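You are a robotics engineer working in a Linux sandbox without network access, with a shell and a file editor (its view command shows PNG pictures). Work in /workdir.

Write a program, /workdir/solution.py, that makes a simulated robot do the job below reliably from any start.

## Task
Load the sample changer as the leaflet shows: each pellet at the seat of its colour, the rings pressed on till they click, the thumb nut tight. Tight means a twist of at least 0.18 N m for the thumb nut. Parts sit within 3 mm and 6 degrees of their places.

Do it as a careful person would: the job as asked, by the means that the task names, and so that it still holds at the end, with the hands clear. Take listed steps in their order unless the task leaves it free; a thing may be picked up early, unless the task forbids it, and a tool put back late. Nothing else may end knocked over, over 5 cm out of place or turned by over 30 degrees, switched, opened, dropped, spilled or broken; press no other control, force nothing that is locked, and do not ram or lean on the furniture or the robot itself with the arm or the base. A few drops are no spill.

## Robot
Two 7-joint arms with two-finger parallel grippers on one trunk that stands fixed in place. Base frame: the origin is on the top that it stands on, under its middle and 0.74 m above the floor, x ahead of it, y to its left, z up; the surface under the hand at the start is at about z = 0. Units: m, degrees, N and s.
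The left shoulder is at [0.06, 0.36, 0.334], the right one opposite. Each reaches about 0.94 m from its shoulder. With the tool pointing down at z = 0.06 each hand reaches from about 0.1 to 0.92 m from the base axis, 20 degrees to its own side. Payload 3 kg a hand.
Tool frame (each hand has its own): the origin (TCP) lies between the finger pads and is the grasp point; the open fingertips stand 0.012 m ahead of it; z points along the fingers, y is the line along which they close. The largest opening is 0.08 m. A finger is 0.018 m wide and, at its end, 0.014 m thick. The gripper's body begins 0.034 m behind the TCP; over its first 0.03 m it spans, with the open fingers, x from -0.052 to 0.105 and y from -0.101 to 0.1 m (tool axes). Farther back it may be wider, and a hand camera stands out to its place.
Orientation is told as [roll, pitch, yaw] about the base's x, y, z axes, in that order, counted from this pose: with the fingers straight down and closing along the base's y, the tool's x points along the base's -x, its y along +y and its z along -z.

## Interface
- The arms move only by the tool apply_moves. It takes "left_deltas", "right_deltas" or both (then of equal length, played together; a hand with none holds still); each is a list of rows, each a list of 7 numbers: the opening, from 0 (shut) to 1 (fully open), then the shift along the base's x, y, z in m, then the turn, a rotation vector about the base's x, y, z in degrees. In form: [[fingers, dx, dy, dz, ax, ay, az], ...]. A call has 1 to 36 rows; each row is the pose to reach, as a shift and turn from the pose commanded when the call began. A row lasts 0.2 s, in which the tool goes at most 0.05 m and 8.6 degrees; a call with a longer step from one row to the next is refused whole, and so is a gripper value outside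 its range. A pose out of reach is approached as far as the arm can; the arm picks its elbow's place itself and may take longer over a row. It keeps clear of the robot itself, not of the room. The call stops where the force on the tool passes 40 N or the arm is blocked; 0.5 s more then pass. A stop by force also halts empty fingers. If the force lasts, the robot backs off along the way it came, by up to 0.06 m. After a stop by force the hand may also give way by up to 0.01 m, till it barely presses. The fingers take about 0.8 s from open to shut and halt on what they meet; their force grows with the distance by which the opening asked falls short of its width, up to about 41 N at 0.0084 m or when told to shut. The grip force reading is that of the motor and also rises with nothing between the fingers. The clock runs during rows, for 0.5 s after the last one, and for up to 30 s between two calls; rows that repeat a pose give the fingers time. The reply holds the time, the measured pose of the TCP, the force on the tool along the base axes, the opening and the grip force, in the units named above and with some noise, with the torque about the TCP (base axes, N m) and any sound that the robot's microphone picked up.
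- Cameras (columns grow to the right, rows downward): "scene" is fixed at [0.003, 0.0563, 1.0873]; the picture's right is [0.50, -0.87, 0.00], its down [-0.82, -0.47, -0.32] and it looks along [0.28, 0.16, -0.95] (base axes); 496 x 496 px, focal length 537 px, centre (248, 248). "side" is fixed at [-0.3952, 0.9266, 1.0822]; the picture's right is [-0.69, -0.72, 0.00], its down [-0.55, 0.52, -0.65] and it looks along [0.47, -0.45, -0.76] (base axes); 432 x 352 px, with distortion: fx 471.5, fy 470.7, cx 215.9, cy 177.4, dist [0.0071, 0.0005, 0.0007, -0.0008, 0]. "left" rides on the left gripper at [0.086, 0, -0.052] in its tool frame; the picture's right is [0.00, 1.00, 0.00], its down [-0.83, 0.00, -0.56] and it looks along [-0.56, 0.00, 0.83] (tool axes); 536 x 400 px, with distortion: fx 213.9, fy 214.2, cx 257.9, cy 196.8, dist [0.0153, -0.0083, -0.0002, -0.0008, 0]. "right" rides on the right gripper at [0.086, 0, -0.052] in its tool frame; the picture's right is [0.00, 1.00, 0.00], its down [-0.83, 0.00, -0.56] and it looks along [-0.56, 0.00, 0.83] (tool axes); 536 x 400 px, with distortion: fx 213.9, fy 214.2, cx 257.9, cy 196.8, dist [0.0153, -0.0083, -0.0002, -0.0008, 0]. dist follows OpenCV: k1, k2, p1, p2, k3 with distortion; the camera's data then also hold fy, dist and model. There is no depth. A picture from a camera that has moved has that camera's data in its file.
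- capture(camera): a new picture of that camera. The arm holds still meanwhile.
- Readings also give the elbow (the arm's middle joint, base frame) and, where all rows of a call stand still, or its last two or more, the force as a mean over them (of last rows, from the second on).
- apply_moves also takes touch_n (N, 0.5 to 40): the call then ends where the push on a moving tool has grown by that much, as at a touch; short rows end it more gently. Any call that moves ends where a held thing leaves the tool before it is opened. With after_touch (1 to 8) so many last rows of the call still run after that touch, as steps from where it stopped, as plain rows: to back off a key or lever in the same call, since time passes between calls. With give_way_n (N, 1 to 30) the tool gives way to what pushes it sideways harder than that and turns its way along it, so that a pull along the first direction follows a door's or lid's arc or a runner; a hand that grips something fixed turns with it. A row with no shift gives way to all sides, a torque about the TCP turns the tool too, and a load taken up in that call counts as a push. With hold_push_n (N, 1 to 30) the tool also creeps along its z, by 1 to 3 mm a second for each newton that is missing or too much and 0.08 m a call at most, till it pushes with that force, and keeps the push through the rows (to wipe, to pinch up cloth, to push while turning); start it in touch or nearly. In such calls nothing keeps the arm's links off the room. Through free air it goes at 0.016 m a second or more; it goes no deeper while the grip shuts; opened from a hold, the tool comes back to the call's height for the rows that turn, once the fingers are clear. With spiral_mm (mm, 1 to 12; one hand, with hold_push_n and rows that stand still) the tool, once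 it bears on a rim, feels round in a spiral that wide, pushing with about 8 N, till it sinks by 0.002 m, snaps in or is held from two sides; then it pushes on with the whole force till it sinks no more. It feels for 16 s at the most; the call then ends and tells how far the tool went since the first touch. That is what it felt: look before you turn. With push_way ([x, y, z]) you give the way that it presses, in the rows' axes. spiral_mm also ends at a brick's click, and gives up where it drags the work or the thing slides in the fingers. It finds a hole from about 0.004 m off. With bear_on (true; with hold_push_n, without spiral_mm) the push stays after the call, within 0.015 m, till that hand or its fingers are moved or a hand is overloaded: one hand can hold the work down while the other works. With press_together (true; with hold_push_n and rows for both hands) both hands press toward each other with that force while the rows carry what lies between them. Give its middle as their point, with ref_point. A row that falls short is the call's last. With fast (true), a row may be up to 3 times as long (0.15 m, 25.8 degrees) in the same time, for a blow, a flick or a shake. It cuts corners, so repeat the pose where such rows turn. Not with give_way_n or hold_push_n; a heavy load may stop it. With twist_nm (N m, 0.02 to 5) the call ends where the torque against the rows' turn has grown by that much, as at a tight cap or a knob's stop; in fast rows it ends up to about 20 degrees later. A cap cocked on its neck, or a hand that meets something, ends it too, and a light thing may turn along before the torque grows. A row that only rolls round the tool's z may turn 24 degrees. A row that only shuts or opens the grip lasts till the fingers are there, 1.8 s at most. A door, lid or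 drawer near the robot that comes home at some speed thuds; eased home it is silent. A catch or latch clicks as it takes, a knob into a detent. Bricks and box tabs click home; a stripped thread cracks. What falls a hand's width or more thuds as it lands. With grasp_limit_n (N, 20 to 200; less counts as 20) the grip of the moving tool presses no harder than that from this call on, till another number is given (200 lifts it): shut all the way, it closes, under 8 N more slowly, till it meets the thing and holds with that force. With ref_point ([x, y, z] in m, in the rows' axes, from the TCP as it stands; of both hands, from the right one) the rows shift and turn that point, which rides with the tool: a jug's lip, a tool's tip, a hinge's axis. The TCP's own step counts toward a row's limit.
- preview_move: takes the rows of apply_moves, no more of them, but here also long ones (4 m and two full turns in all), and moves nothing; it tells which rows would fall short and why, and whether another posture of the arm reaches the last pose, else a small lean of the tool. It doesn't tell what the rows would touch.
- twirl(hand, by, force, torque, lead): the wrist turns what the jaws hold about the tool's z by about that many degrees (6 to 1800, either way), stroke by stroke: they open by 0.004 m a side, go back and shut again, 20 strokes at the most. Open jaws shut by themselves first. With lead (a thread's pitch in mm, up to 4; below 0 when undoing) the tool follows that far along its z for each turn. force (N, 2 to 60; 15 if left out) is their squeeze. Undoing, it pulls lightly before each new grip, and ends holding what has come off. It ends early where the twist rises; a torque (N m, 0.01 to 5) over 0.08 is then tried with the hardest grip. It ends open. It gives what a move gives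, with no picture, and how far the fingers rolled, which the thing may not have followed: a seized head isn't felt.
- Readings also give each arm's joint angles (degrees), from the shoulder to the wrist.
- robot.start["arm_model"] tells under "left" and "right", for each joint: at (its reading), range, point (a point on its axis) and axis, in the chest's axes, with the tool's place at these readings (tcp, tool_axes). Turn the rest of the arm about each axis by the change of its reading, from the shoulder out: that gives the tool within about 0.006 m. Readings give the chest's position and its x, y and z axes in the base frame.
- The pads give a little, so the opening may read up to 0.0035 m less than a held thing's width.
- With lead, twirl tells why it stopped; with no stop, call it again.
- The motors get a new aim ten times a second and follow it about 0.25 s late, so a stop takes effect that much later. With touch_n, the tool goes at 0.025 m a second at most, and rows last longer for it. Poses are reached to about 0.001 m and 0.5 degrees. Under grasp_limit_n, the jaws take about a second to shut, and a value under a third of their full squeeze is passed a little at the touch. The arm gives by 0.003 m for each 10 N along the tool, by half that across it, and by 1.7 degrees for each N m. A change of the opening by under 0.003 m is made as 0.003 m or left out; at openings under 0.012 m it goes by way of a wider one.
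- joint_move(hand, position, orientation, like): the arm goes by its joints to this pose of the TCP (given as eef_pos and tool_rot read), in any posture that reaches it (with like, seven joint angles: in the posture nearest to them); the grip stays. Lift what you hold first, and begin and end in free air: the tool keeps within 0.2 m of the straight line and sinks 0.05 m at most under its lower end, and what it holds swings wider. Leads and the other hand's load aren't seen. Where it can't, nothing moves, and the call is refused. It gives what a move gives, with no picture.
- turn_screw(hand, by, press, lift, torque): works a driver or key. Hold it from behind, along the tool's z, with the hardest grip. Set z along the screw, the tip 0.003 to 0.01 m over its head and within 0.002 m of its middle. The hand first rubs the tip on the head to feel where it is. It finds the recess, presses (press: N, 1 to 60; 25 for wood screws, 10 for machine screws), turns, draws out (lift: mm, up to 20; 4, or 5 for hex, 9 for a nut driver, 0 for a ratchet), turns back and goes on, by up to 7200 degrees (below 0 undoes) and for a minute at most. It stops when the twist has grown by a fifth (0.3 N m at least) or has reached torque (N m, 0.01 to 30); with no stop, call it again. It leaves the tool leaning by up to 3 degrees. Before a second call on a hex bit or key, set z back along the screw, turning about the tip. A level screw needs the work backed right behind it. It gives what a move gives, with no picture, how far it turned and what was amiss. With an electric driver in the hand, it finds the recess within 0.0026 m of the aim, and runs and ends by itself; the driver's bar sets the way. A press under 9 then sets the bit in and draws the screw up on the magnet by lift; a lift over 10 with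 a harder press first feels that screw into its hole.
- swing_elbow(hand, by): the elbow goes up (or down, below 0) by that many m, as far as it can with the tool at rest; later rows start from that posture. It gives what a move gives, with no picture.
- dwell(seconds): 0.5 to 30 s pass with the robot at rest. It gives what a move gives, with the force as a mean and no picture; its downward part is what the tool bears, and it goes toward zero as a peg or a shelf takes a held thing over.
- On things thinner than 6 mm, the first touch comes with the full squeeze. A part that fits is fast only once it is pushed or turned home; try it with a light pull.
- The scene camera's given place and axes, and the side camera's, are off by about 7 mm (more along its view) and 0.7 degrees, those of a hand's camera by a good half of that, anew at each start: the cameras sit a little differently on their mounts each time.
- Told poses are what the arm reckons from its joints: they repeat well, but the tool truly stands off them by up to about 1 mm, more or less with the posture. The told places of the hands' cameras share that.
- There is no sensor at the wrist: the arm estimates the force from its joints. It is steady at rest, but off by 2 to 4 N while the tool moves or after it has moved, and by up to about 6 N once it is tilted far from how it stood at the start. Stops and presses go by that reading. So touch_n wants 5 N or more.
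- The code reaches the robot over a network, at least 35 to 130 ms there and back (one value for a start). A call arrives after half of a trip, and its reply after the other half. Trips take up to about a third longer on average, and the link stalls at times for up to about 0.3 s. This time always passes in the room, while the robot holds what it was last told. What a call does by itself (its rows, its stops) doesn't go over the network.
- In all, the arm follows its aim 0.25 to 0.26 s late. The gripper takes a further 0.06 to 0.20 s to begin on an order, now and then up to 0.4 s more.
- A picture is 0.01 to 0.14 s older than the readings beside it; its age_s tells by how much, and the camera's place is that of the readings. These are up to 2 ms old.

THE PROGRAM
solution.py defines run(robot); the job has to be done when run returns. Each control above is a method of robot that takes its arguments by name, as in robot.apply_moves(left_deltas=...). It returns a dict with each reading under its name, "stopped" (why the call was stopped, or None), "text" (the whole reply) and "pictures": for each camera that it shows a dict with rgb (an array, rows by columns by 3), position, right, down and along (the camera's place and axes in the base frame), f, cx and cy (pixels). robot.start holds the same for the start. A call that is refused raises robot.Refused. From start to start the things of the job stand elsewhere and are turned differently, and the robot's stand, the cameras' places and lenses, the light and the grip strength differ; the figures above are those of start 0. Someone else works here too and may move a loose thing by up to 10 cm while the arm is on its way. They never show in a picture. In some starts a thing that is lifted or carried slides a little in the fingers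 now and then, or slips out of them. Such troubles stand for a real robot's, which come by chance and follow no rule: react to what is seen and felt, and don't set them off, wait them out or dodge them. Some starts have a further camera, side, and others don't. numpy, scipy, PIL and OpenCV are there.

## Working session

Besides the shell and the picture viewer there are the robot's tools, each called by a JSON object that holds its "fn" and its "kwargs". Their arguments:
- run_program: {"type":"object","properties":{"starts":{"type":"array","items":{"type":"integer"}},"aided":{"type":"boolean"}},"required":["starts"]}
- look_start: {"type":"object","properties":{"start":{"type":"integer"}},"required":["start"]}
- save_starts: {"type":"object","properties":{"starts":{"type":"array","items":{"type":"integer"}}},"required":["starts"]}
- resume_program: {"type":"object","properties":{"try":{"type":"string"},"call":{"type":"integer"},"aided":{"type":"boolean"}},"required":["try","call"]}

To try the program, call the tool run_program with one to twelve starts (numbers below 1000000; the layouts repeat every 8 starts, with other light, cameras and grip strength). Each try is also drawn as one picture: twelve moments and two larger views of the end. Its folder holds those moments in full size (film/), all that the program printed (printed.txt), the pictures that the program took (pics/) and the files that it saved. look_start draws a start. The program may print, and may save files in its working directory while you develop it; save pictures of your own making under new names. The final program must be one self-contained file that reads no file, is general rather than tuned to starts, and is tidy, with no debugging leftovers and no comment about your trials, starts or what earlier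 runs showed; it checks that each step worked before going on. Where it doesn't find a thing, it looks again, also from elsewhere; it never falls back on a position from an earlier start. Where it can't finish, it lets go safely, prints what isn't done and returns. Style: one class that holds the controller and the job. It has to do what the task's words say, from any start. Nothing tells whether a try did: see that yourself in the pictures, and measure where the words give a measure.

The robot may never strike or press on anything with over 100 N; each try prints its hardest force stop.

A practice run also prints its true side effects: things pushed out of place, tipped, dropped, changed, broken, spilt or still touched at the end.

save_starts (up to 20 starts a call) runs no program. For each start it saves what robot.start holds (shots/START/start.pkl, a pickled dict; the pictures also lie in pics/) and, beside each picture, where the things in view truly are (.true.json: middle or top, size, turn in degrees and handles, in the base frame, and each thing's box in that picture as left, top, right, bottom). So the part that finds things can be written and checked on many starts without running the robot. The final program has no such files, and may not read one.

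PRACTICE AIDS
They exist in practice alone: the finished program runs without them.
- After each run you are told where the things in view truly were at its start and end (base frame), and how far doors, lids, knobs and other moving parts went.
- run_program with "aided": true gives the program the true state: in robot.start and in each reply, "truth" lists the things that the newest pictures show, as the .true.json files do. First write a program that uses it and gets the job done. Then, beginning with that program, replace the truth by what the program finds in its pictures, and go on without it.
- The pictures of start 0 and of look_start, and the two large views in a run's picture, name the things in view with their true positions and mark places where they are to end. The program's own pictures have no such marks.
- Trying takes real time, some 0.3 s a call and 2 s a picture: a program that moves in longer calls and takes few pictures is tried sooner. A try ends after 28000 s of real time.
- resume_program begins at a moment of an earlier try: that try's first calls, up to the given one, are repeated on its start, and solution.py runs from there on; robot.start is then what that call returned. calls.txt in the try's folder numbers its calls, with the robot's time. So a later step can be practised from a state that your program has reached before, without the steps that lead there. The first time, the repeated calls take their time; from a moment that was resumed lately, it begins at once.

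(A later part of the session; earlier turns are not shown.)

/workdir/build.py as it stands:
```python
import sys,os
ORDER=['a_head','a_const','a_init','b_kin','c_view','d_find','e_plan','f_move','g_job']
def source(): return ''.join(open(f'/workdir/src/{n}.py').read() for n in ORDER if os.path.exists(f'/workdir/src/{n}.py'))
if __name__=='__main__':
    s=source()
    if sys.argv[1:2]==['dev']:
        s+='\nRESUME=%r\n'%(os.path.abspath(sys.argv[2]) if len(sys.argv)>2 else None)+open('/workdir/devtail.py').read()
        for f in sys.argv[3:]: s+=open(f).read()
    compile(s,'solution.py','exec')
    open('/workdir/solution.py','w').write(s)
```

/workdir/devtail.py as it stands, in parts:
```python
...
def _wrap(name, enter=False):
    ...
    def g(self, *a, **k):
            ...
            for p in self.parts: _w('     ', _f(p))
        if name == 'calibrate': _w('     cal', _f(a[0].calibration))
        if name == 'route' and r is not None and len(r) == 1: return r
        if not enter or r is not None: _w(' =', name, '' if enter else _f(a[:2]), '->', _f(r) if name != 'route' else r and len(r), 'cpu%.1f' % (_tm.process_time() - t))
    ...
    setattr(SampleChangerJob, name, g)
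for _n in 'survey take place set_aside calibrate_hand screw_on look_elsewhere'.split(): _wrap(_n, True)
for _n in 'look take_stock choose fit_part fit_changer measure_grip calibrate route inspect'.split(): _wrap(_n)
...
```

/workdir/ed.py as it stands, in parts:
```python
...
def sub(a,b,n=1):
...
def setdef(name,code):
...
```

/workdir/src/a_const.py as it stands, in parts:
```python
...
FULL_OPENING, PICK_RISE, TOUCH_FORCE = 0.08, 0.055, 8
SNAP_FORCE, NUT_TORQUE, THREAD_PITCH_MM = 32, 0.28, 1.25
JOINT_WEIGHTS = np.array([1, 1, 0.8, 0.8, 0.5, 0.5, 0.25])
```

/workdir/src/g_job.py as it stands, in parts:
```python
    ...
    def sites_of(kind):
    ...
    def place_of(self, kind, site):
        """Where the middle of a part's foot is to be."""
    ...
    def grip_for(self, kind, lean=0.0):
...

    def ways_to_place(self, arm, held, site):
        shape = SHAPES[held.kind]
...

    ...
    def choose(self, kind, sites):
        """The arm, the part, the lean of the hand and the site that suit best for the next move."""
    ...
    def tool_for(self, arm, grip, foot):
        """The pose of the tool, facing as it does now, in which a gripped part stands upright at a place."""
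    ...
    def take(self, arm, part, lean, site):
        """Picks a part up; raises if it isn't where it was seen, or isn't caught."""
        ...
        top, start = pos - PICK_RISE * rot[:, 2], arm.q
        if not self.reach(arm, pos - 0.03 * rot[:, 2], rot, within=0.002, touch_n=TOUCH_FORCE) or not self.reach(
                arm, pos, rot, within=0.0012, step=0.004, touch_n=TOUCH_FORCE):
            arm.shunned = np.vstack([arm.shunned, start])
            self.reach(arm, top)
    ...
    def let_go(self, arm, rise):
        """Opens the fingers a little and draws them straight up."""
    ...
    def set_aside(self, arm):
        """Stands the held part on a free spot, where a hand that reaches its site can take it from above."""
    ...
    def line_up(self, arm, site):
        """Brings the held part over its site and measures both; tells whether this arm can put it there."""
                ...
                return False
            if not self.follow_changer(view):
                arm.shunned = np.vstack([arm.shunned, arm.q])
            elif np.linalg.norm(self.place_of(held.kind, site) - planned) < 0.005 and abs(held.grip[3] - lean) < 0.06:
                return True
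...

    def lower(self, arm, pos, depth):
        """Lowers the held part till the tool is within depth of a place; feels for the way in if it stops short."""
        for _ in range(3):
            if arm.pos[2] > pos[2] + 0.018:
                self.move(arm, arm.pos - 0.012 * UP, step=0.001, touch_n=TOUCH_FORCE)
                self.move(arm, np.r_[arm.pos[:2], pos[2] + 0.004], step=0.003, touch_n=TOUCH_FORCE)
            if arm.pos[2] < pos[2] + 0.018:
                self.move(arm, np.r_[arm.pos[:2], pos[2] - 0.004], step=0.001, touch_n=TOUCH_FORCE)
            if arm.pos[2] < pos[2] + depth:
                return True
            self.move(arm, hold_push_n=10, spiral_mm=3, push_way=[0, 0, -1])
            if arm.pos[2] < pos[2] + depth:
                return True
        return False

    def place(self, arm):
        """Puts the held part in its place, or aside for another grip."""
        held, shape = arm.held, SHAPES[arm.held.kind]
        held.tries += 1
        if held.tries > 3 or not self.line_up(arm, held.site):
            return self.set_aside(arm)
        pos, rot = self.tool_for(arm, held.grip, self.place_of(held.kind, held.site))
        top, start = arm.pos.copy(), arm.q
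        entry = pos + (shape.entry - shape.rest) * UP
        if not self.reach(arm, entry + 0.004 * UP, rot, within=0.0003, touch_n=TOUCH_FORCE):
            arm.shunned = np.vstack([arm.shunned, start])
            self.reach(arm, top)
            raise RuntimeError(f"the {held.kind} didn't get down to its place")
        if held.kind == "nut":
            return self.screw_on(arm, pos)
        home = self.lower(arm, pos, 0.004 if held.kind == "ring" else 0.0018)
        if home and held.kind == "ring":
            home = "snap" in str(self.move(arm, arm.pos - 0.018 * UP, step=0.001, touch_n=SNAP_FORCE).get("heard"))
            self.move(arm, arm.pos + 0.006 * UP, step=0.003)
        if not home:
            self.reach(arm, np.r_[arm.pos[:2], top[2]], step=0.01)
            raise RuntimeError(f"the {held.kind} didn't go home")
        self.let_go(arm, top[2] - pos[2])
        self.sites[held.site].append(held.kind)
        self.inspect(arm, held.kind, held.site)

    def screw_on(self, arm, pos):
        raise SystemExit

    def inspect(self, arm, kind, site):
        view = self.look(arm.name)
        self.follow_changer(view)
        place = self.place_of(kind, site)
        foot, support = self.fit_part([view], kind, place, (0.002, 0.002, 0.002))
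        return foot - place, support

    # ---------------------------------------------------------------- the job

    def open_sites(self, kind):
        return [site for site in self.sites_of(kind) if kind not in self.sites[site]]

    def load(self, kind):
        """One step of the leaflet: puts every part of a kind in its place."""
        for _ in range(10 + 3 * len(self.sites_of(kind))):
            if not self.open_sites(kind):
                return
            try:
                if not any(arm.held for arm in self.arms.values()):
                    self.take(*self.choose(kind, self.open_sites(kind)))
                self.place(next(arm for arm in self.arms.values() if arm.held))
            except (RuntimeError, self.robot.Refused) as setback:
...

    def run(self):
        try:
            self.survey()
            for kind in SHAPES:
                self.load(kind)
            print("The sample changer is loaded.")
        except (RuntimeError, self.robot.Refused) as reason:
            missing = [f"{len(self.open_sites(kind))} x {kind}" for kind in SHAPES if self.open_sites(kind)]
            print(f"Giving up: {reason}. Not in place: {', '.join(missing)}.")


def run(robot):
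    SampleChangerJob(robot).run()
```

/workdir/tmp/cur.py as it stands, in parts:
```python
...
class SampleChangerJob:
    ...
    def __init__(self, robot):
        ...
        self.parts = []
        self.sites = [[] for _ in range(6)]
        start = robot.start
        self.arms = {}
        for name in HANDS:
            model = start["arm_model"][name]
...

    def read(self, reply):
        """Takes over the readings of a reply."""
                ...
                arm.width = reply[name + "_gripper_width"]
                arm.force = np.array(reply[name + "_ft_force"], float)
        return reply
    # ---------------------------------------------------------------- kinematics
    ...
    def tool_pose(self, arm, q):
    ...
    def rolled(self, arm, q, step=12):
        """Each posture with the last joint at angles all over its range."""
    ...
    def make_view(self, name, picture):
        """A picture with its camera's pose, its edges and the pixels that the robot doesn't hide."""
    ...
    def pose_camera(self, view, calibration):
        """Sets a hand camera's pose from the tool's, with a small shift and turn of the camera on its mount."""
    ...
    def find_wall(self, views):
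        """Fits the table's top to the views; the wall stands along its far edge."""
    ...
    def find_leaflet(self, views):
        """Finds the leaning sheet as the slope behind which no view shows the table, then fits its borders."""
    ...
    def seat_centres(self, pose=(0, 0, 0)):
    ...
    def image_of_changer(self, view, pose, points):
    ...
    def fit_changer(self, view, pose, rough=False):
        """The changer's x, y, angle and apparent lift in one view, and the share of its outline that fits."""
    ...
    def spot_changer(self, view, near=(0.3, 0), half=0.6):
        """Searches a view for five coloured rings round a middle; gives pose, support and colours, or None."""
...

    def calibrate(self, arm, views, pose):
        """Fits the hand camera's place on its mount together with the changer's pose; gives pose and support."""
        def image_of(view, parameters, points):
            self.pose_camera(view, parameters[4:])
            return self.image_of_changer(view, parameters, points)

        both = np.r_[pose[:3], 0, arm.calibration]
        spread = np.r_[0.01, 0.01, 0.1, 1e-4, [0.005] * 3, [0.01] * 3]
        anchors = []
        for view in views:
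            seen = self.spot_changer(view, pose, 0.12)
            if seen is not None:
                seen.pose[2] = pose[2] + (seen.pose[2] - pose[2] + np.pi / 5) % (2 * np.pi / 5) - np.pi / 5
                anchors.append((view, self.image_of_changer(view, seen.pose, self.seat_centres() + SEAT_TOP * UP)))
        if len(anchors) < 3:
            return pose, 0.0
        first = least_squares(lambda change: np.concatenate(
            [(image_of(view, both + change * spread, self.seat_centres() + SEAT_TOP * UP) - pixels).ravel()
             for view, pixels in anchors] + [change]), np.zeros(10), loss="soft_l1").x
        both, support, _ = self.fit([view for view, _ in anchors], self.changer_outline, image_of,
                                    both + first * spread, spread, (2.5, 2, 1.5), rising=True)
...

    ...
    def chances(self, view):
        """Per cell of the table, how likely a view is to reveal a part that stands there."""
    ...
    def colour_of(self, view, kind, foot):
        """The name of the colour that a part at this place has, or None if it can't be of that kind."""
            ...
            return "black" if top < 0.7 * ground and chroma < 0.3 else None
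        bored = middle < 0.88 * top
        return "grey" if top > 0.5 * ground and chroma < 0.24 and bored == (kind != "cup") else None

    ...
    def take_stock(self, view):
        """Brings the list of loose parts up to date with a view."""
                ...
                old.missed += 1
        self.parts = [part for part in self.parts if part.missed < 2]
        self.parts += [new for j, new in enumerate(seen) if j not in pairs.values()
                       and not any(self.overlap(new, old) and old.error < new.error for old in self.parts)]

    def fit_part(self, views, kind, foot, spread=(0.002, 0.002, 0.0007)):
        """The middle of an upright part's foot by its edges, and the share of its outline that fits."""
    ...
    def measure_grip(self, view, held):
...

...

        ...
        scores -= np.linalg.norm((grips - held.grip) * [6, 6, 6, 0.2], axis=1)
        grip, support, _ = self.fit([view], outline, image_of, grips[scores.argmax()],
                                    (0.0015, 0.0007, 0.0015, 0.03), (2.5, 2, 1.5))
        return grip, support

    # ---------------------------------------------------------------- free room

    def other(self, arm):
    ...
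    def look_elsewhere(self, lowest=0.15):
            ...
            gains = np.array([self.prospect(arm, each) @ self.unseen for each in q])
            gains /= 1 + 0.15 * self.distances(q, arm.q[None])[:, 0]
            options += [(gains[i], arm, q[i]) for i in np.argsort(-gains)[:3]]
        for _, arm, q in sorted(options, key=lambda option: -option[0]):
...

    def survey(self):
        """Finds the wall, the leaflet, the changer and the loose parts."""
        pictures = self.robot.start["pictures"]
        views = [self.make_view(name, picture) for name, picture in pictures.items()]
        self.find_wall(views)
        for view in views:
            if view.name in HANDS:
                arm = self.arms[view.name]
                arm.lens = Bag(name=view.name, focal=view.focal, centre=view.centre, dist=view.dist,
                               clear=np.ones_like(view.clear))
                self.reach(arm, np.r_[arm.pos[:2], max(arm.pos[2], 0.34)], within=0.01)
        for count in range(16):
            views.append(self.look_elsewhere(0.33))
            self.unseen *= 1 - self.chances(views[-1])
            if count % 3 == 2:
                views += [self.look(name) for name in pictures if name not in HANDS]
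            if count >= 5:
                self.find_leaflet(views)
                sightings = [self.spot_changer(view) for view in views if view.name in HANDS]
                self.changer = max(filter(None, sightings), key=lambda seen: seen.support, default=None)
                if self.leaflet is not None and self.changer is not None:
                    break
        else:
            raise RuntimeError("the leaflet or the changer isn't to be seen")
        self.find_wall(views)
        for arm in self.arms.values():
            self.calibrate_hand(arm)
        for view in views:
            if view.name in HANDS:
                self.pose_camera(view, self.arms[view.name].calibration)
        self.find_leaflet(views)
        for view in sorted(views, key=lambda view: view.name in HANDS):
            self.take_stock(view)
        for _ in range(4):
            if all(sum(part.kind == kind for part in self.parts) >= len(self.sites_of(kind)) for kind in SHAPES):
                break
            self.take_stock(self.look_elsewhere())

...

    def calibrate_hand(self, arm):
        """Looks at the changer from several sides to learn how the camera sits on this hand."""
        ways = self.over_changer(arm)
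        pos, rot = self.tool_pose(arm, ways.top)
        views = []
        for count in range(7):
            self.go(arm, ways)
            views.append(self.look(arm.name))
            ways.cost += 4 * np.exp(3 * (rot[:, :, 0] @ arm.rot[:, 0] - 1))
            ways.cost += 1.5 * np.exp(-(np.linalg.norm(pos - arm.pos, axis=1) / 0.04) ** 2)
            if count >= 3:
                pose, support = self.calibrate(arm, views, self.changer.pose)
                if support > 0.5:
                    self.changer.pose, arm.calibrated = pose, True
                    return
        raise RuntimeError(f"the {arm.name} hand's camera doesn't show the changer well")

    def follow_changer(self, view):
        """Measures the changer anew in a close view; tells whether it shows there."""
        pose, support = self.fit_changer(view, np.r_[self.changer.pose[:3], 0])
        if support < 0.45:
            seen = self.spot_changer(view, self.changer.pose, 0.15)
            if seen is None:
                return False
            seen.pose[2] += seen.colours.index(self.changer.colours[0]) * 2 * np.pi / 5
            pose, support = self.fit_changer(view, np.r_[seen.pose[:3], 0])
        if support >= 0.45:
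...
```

```bash
cd /workdir && python - <<'EOF'
from ed import *
sub('''        self.sites = [[] for _ in range(6)]
''','''        self.sites = [[] for _ in range(6)]
        self.tight = False
        self.clicks = 0
''')
sub('''                arm.force = np.array(reply[name + "_ft_force"], float)
''','''                arm.squeeze = reply[name + "_grasp_force"]
        self.clicks += "snap" in str(reply.get("heard"))
''')
sub('SNAP_FORCE, NUT_TORQUE, THREAD_PITCH_MM = 32, 0.28, 1.25','''SNAP_FORCE, THREAD_PITCH = 32, 0.00125
# The twist for the nut keeps below what the pads can pass on with the grip that they have.
LEAST_TWIST, MOST_TWIST, TWIST_PER_SQUEEZE = 0.22, 0.3, 0.0088''')
sub('''            options += [(gains[i], arm, q[i]) for i in np.argsort(-gains)[:3]]''','''            options += [(gains[i], arm, q[i]) for i in np.argsort(-gains)[:3]]''')
sub('''            gains /= 1 + 0.15 * self.distances(q, arm.q[None])[:, 0]
''','''            away = self.distances(q, arm.q[None])[:, 0]
            gains *= self.random.uniform(0.85, 1, len(q)) * (away > 0.2) / (1 + 0.15 * away)
''')
setdef('survey','''
    def survey(self):
        """Finds the wall, the leaflet, the changer and the loose parts."""
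        pictures = self.robot.start["pictures"]
        views = [self.make_view(name, picture) for name, picture in pictures.items()]
        self.find_wall(views)
        for view in views:
            if view.name in HANDS:
                arm = self.arms[view.name]
                arm.lens = Bag(name=view.name, focal=view.focal, centre=view.centre, dist=view.dist,
                               clear=np.ones_like(view.clear))
                self.reach(arm, np.r_[arm.pos[:2], max(arm.pos[2], 0.34)], within=0.01)
        sightings = []
        for count in range(18):
            views.append(self.look_elsewhere(0.33))
            self.unseen *= 1 - self.chances(views[-1])
            sightings.append(self.spot_changer(views[-1]))
            if count % 3 == 2:
                views += [self.look(name) for name in pictures if name not in HANDS]
                sightings.append(self.spot_changer(views[-1]))
            if count >= 5 and any(sightings):
                self.find_leaflet(views)
                if self.leaflet is not None:
                    break
        else:
            raise RuntimeError("the leaflet or the changer isn't to be seen")
        self.changer = max(filter(None, sightings), key=lambda seen: seen.support)
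        self.find_wall(views)
        for view in sorted(views, key=lambda view: view.name in HANDS):
            self.take_stock(view)
        for arm in self.arms.values():
            self.calibrate_hand(arm)
        for _ in range(3):
            if all(sum(part.kind == kind for part in self.parts) >= len(self.sites_of(kind)) for kind in SHAPES):
                break
            self.take_stock(self.look_elsewhere())
''')
setdef('calibrate_hand','''
    def calibrate_hand(self, arm):
        """Looks at the changer from four sides to learn how the camera sits on this hand."""
        views, given = [], arm.calibration
        for _ in range(12):
            ways = self.over_changer(arm)
            pos, rot = self.tool_pose(arm, ways.top)
            for view in views:
                ways.cost += 4 * np.exp(3 * (rot[:, :, 0] @ view.tool_rot[:, 0] - 1))
                ways.cost += 1.5 * np.exp(-(np.linalg.norm(pos - view.tool_pos, axis=1) / 0.04) ** 2)
            self.go(arm, ways)
            before, view = self.changer.pose, self.look(arm.name)
            if not self.follow_changer(view):
                self.search_changer(arm)
                continue
            moved = np.linalg.norm(self.changer.pose[:2] - before[:2]) > 0.03
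            views = [view] if moved else views[-3:] + [view]
            if len(views) == 4:
                pose = self.calibrate(arm, views, self.changer.pose)
                checks = [self.fit_changer(view, pose) for view in views]
                if all(support > 0.5 and np.linalg.norm(fit[:2] - pose[:2]) < 0.001 for fit, support in checks):
                    self.changer.pose, arm.calibrated = pose, True
                    return self.take_stock(view)
                arm.calibration = given
        raise RuntimeError(f"the {arm.name} hand's camera doesn't show the changer well")
''')
setdef('follow_changer','''
    def follow_changer(self, view, within=0.15):
        """Measures the changer anew; tells whether the view shows it."""
        pose, support = self.fit_changer(view, np.r_[self.changer.pose[:3], 0])
        if support < 0.55 or not self.arms[view.name].calibrated:
            seen = self.spot_changer(view, self.changer.pose, within)
            if seen is not None and seen.support > support - 0.1:
                seen.pose[2] += seen.colours.index(self.changer.colours[0]) * 2 * np.pi / 5
                pose, support = self.fit_changer(view, seen.pose)
        if support > 0.4:
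            self.changer.pose = pose
        return support > 0.4

    def search_changer(self, arm):
        """Looks for the changer from elsewhere, when it doesn't show from where this arm is."""
        arm.shunned = np.vstack([arm.shunned, arm.q])
        self.suspect(self.changer.pose)
        for _ in range(8):
            view = self.look_elsewhere(0.25)
            if self.follow_changer(view, 0.4):
                return
            self.unseen *= 1 - self.chances(view)
        raise RuntimeError("the changer isn't to be seen")
''')
setdef('calibrate','''
    def calibrate(self, arm, views, pose):
        """Fits the hand camera's place on its mount together with the changer's pose; gives that pose."""
        def image_of(view, parameters, points):
            self.pose_camera(view, parameters[4:])
            return self.image_of_changer(view, parameters, points)

        both = np.r_[pose[:3], 0, arm.calibration]
        spread = np.r_[0.01, 0.01, 0.1, 1e-4, [0.005] * 3, [0.01] * 3]
        seats = self.seat_centres() + SEAT_TOP * UP
        first = least_squares(lambda change: np.concatenate(
            [(image_of(view, both + change * spread, seats) - view.seats).ravel() for view in views] + [change]),
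            np.zeros(10), loss="soft_l1").x
        both, _, _ = self.fit(views, self.changer_outline, image_of, both + first * spread, spread, (2.5, 2, 1.5),
                              rising=True)
        arm.calibration = both[4:]
        for view in views:
            self.pose_camera(view, arm.calibration)
        return both[:4]
''')
sub('''            moved = np.linalg.norm(self.changer.pose[:2] - before[:2]) > 0.03
''','''            view.seats = self.image_of_changer(view, self.changer.pose, self.seat_centres() + SEAT_TOP * UP)
            moved = np.linalg.norm(self.changer.pose[:2] - before[:2]) > 0.03
''')
sub('''        self.parts = [part for part in self.parts if part.missed < 2]
''','''        self.parts = [part for part in self.parts if part.missed < 2
                      and np.linalg.norm(part.foot[:2] - self.changer.pose[:2]) > PLATE_RADIUS]
''')
sub('''        bored = middle < 0.88 * top
        return "grey" if top > 0.5 * ground and chroma < 0.24 and bored == (kind != "cup") else None''','''        bored = middle < 0.88 * top
        return "grey" if top > 0.5 * ground and chroma < 0.24 and bored == (kind != "cup") else None''')
# grip: keep what the pick showed unless the outline has clearly shifted
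sub('''        grip, support, _ = self.fit([view], outline, image_of, grips[scores.argmax()],
                                    (0.0015, 0.0007, 0.0015, 0.03), (2.5, 2, 1.5))
        return grip, support''','''        grip, support, _ = self.fit([view], outline, image_of, grips[scores.argmax()],
                                    (0.0015, 0.0007, 0.0015, 0.03), (2.5, 2, 1.5))
        shift = image_of(view, grip, points) - image_of(view, held.grip, points)
        if abs(shift[:, 1]).max() < 2.2:
            grip, support, _ = self.fit([view], outline, image_of, held.grip, (0.0003, 0.0007, 0.0002, 0.003), (2, 1.5))
        return grip, support''')
setdef('lower','''
    def lower(self, arm, pos, depth):
        """Lowers the held part till the tool is within depth of a place; feels for the way in if it stops short."""
        for _ in range(3):
            if arm.pos[2] > pos[2] + 0.018:
                if not self.move(arm, arm.pos - 0.011 * UP, step=0.0012, touch_n=TOUCH_FORCE)["stopped"]:
                    self.move(arm, np.r_[arm.pos[:2], pos[2] + 0.004], step=0.004, touch_n=TOUCH_FORCE)
            if arm.pos[2] < pos[2] + 0.018:
                self.move(arm, np.r_[arm.pos[:2], pos[2] - 0.004], step=0.0012, touch_n=TOUCH_FORCE)
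            if arm.pos[2] < pos[2] + depth:
                return True
            self.move(arm, hold_push_n=10, spiral_mm=3, push_way=[0, 0, -1])
            if arm.pos[2] < pos[2] + depth:
                return True
        return False

    def come_down(self, arm, pos, rot, last=0.012):
        """Brings the tool down to a place by touch, and makes up on the last stretch for its drift to the side."""
        way = pos - arm.pos
        short = pos - way * min(last / np.linalg.norm(way), 1) if abs(rot[2, 2]) < 0.99 else pos + last * UP
        if not self.reach(arm, short, rot, within=0.003, touch_n=TOUCH_FORCE):
            return False
        stopped = self.move(arm, pos + 0.3 * (arm.pos - short), step=0.003, touch_n=TOUCH_FORCE)["stopped"]
        return np.linalg.norm(arm.pos - pos) < (0.002 if stopped else 0.003)
''')
setdef('place','''
    def place(self, arm):
        """Puts the held part in its place, or aside for another grip."""
        held, shape = arm.held, SHAPES[arm.held.kind]
        held.tries += 1
        if held.tries > 3 or not self.line_up(arm, held.site):
            return self.set_aside(arm)
        pos, rot = self.tool_for(arm, held.grip, self.place_of(held.kind, held.site))
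        top, start, clicks = arm.pos.copy(), arm.q, self.clicks
        entry = pos + (shape.entry - shape.rest) * UP
        if not self.come_down(arm, entry + 0.003 * UP, rot):
            arm.shunned = np.vstack([arm.shunned, start])
            self.reach(arm, top)
            raise RuntimeError(f"the {held.kind} didn't get down to its place")
        if held.kind == "nut":
            home = self.start_thread(arm, entry)
        else:
            home = self.lower(arm, pos, 0.0045 if held.kind == "ring" else 0.002)
        if not home and self.clicks == clicks:
            self.reach(arm, np.r_[arm.pos[:2], top[2]], step=0.01)
            raise RuntimeError(f"the {held.kind} didn't go home")
        if held.kind == "ring" and self.clicks == clicks:
            self.push(arm)
        self.let_go(arm, top[2] - arm.pos[2])
        self.sites[held.site].append(held.kind)
        self.inspect(arm, held.kind, held.site)
        if held.kind == "ring" and self.clicks == clicks:
            self.press_ring(arm, held.site)

    def push(self, arm):
        """Presses down with the force that a ring needs to click, and eases off again."""
        self.move(arm, arm.pos - 0.02 * UP, step=0.0015, touch_n=SNAP_FORCE)
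        self.move(arm, arm.pos + 0.002 * UP)

    def press_ring(self, arm, site):
        """Presses a ring that lies on its cup home with the fingertips."""
        shape, clicks = SHAPES["ring"], self.clicks
        grip = np.array([0, 0, -shape.height - 0.012, 0])
        for _ in range(3):
            place = self.place_of("ring", site)
            ways = {each.name: self.approaches(each, place + 0.008 * UP, grip, 0.022, 0.04)
                    for each in (arm, self.other(arm))}
            arm = self.arms[min(ways, key=lambda name: ways[name].cost.min(initial=np.inf))]
            self.set_fingers(arm, 0.022)
            self.go(arm, ways[arm.name])
            top = arm.pos.copy()
            self.follow_changer(self.look(arm.name))
            pos, rot = self.tool_for(arm, grip, self.place_of("ring", site))
            self.come_down(arm, pos + 0.007 * UP, rot)
            self.push(arm)
            self.reach(arm, top, step=0.015)
            if self.clicks > clicks or self.inspect(arm, "ring", site)[2] < place[2] + 0.001:
                return
        self.sites[site].remove("ring")
        raise RuntimeError("a ring doesn't click")
''')
setdef('screw_on','''
    def start_thread(self, arm, entry):
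        """Sets the nut on the stud and gives it a first turn under a light push; tells whether it took."""
        self.move(arm, np.r_[arm.pos[:2], entry[2] - 0.006], step=0.001, touch_n=6)
        if abs(arm.pos[2] - entry[2] + 0.001) > 0.0025:
            return False
        axis = arm.rot @ TOOL_DOWN @ arm.held.grip[:3] * [1, 1, 0]
        turn = self.turn("z", -min(self.winding(arm, arm.q[None])[0] - 0.15, 3.0))
        self.move(arm, rot=turn @ arm.rot, hold_push_n=5, ref_point=axis.tolist())
        return True

    @staticmethod
    def winding(arm, q):
        """How far the last joint can still turn the tool clockwise, seen from above."""
        return q[:, 6] - arm.low[6] if arm.name == "left" else arm.high[6] - q[:, 6]

    def tighten(self):
        """Runs the nut down till it resists twice in a row while it sits on the cover's hub."""
        shape, grip = SHAPES["nut"], self.grip_for("nut")
        opening, twist, resisted = 2 * shape.radius + 0.012, LEAST_TWIST, 0
        ways = {name: self.ways_to_place(arm, Bag(kind="nut", grip=grip), STUD, loaded=False)
                for name, arm in self.arms.items()}
        arm = min(self.arms.values(), key=lambda arm: ways[arm.name].cost.min(initial=np.inf) + 8 * arm.pos[2])
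        self.set_fingers(arm, opening)
        self.go(arm, ways[arm.name])
        top = arm.pos.copy()
        foot = self.inspect(arm, "nut", STUD)
        pos, rot = self.tool_for(arm, grip, np.r_[self.changer.pose[:2], foot[2]])
        if self.come_down(arm, pos, rot):
            self.set_fingers(arm, 0)
            twist = np.clip(TWIST_PER_SQUEEZE * arm.squeeze, LEAST_TWIST, MOST_TWIST)
            turns = (foot[2] - shape.rest) / THREAD_PITCH
            while turns > -2.5 and resisted < 2:
                by = 30 if resisted else 360 if turns > 1.5 else 120
                reply = self.read(self.robot.twirl(hand=arm.name, by=by, force=15, torque=float(twist),
                                                   lead=THREAD_PITCH * 1000))
                arm.fingers = arm.width / FULL_OPENING
                resisted = resisted + 1 if "twist" in str(reply["stopped"]) else 0
                turns -= max(reply.get("fingers rolled", by), 20) / 360
                pos[2] = shape.rest + shape.grasp + max(turns, 0) * THREAD_PITCH
                if np.linalg.norm(arm.pos - pos) > 0.0015:
                    self.move(arm, pos, self.tool_for(arm, grip, foot)[1], touch_n=TOUCH_FORCE)
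        self.set_fingers(arm, opening)
        self.reach(arm, np.r_[arm.pos[:2], top[2]], step=0.015)
        self.tight = resisted == 2 and self.inspect(arm, "nut", STUD)[2] < shape.rest + 0.002
        if not self.tight:
            raise RuntimeError("the nut isn't tight yet")
''')
setdef('inspect','''
    def inspect(self, arm, kind, site):
        """Where the foot of a part that was put in place shows; raises if no view shows it there."""
        for attempt in range(3):
            if attempt:
                ways = self.over_changer(arm)
                ways.cost += 5 * (self.tool_pose(arm, ways.top)[1][:, :, 0] @ arm.rot[:, 0] > 0)
                self.go(arm, ways)
            view = self.look(arm.name)
            self.follow_changer(view)
            place = self.place_of(kind, site)
            rises = np.arange(0, 0.0101 if kind == "nut" else 0.0041, 0.002)
            foot, support = max((self.fit_part([view], kind, place + rise * UP, (0.0005, 0.0005, 0.002))
                                 for rise in rises), key=lambda fit: fit[1])
            right = kind != "pellet" or self.colour_of(view, kind, foot) == self.changer.colours[site]
            if support > 0.35 and right and np.linalg.norm((foot - place)[:2]) < 0.0025:
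                return foot
        self.sites[site].remove(kind)
        self.suspect(place)
        raise RuntimeError(f"the {kind} doesn't show in its place")
''')
setdef('ways_to_place','''
    def ways_to_place(self, arm, held, site, loaded=True):
        """The approaches to a site; for the nut, those are cheap that leave the hand room to turn."""
        shape = SHAPES[held.kind]
        rise = max(shape.entry + 0.03 - shape.rest, 0.045)
        ways = self.approaches(arm, self.place_of(held.kind, site), held.grip, 2 * shape.radius + 0.008, rise, held)
        if held.kind == "nut":
            rolls = (cdist(ways.top[:, :6], ways.top[:, :6]) < 1e-6).sum(1) / len(self.rolled(arm, arm.q[None]))
            ways.cost += 12 * (1 - rolls) + 4 * loaded * (1 - self.winding(arm, ways.top) / 3.2).clip(0)
        return ways
''')
sub('''            if not self.follow_changer(view):
                arm.shunned = np.vstack([arm.shunned, arm.q])
            elif''','''            if not self.follow_changer(view):
                self.search_changer(arm)
            elif''')
sub('''        if not self.reach(arm, pos - 0.03 * rot[:, 2], rot, within=0.002, touch_n=TOUCH_FORCE) or not self.reach(
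                arm, pos, rot, within=0.0012, step=0.004, touch_n=TOUCH_FORCE):
''','''        if not self.come_down(arm, pos, rot, last=0.028):
''')
sub('''        way = pos - arm.pos
        short = pos - way * min(last / np.linalg.norm(way), 1) if abs(rot[2, 2]) < 0.99 else pos + last * UP
''','''        short = pos + (0.012 * UP if arm.held else -0.028 * rot[:, 2])
''')
sub('def come_down(self, arm, pos, rot, last=0.012)','def come_down(self, arm, pos, rot)');sub(', rot, last=0.028)',', rot)')
setdef('load','''
    def persist(self, action, done, tries):
        """Repeats an action till something is done, whatever sets it back, but only so often."""
        for _ in range(tries):
            if not done():
                try:
                    action()
                except (RuntimeError, self.robot.Refused) as setback:
                    print(f"Setback: {setback}.")
        if not done():
            raise RuntimeError("too many setbacks")

    def advance(self, kind):
        """Takes the next move in a step of the leaflet."""
        if not self.open_sites(kind):
            return self.tighten()
        if not any(arm.held for arm in self.arms.values()):
            self.take(*self.choose(kind, self.open_sites(kind)))
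        self.place(next(arm for arm in self.arms.values() if arm.held))

    def withdraw(self):
        """Puts down what a hand still holds and takes the hands well clear of the table."""
        for arm in self.arms.values():
            try:
                if arm.held:
                    self.set_aside(arm)
                if arm.pos[2] < 0.24 and self.changer is not None:
                    q = self.free_stations(arm, 0.26)
                    self.travel(arm, q, self.strain(arm, q))
            except (RuntimeError, self.robot.Refused) as setback:
                print(f"Setback: {setback}.")
''')
setdef('run','''
    def run(self):
        try:
            self.survey()
            for kind in SHAPES:
                self.persist(lambda: self.advance(kind), lambda: self.tight if kind == "nut" else not self.open_sites(kind),
                             10 + 3 * len(self.sites_of(kind)))
            print("The sample changer is loaded and the thumb nut is tight.")
        except (RuntimeError, self.robot.Refused) as reason:
            missing = [f"{len(self.open_sites(kind))} x {kind}" for kind in SHAPES if self.open_sites(kind)]
            print(f"Giving up: {reason}. Not done: {', '.join(missing + ['tightening the nut'])}.")
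        self.withdraw()
''')
EOF
sed -i "s/'survey take place set_aside calibrate_hand screw_on look_elsewhere'/'survey take place set_aside calibrate_hand tighten press_ring search_changer make_way look_elsewhere'/; s/if name == 'route' and r is not None and len(r) == 1: return r/if name == 'route' and r is not None: return r/" devtail.py && python build.py dev && tail -22 src/g_job.py && python -m pyflakes solution.py 2>/dev/null | head
```

```text
                    self.set_aside(arm)
                if arm.pos[2] < 0.24 and self.changer is not None:
                    q = self.free_stations(arm, 0.26)
                    self.travel(arm, q, self.strain(arm, q))
            except (RuntimeError, self.robot.Refused) as setback:
                print(f"Setback: {setback}.")

    def run(self):
        try:
            self.survey()
            for kind in SHAPES:
                self.persist(lambda: self.advance(kind), lambda: self.tight if kind == "nut" else not self.open_sites(kind),
                             10 + 3 * len(self.sites_of(kind)))
            print("The sample changer is loaded and the thumb nut is tight.")
        except (RuntimeError, self.robot.Refused) as reason:
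            missing = [f"{len(self.open_sites(kind))} x {kind}" for kind in SHAPES if self.open_sites(kind)]
            print(f"Giving up: {reason}. Not done: {', '.join(missing + ['tightening the nut'])}.")
        self.withdraw()


def run(robot):
    SampleChangerJob(robot).run()
```

```bash
cd /workdir; ls; wc -l src/*; ls runs | tail -20
```

```text
__pycache__
ba.py
ba2.py
build.py
chk.py
chk2.py
dev0.py
devtail.py
dims.py
ed.py
fake.py
geo.py
hist.py
k0.py
kt.py
kt2.py
lib.py
mont.py
off.py
pics
pp.py
rt.sh
runs
shots
show.py
solution.py
src
st1.py
start0
t_ch.py
t_d2.py
t_det.py
t_dim.py
t_leaf.py
t_plan.py
t_plan2.py
t_pole.py
t_room.py
t_route.py
t_stat.py
t_tab.py
tmp
topview.py
truth.py
v1.py
   48 src/a_const.py
   44 src/a_head.py
   43 src/a_init.py
  100 src/b_kin.py
  231 src/c_view.py
  375 src/d_find.py
  249 src/e_plan.py
  240 src/f_move.py
  387 src/g_job.py
 1717 total
002_start1
003_start0
004_start2
005_start2
006_start2
009_start1
009_start12
009_start14
009_start15
009_start2
009_start29
009_start3
009_start48
010_start0
011_start2
012_start2
013_start2
```

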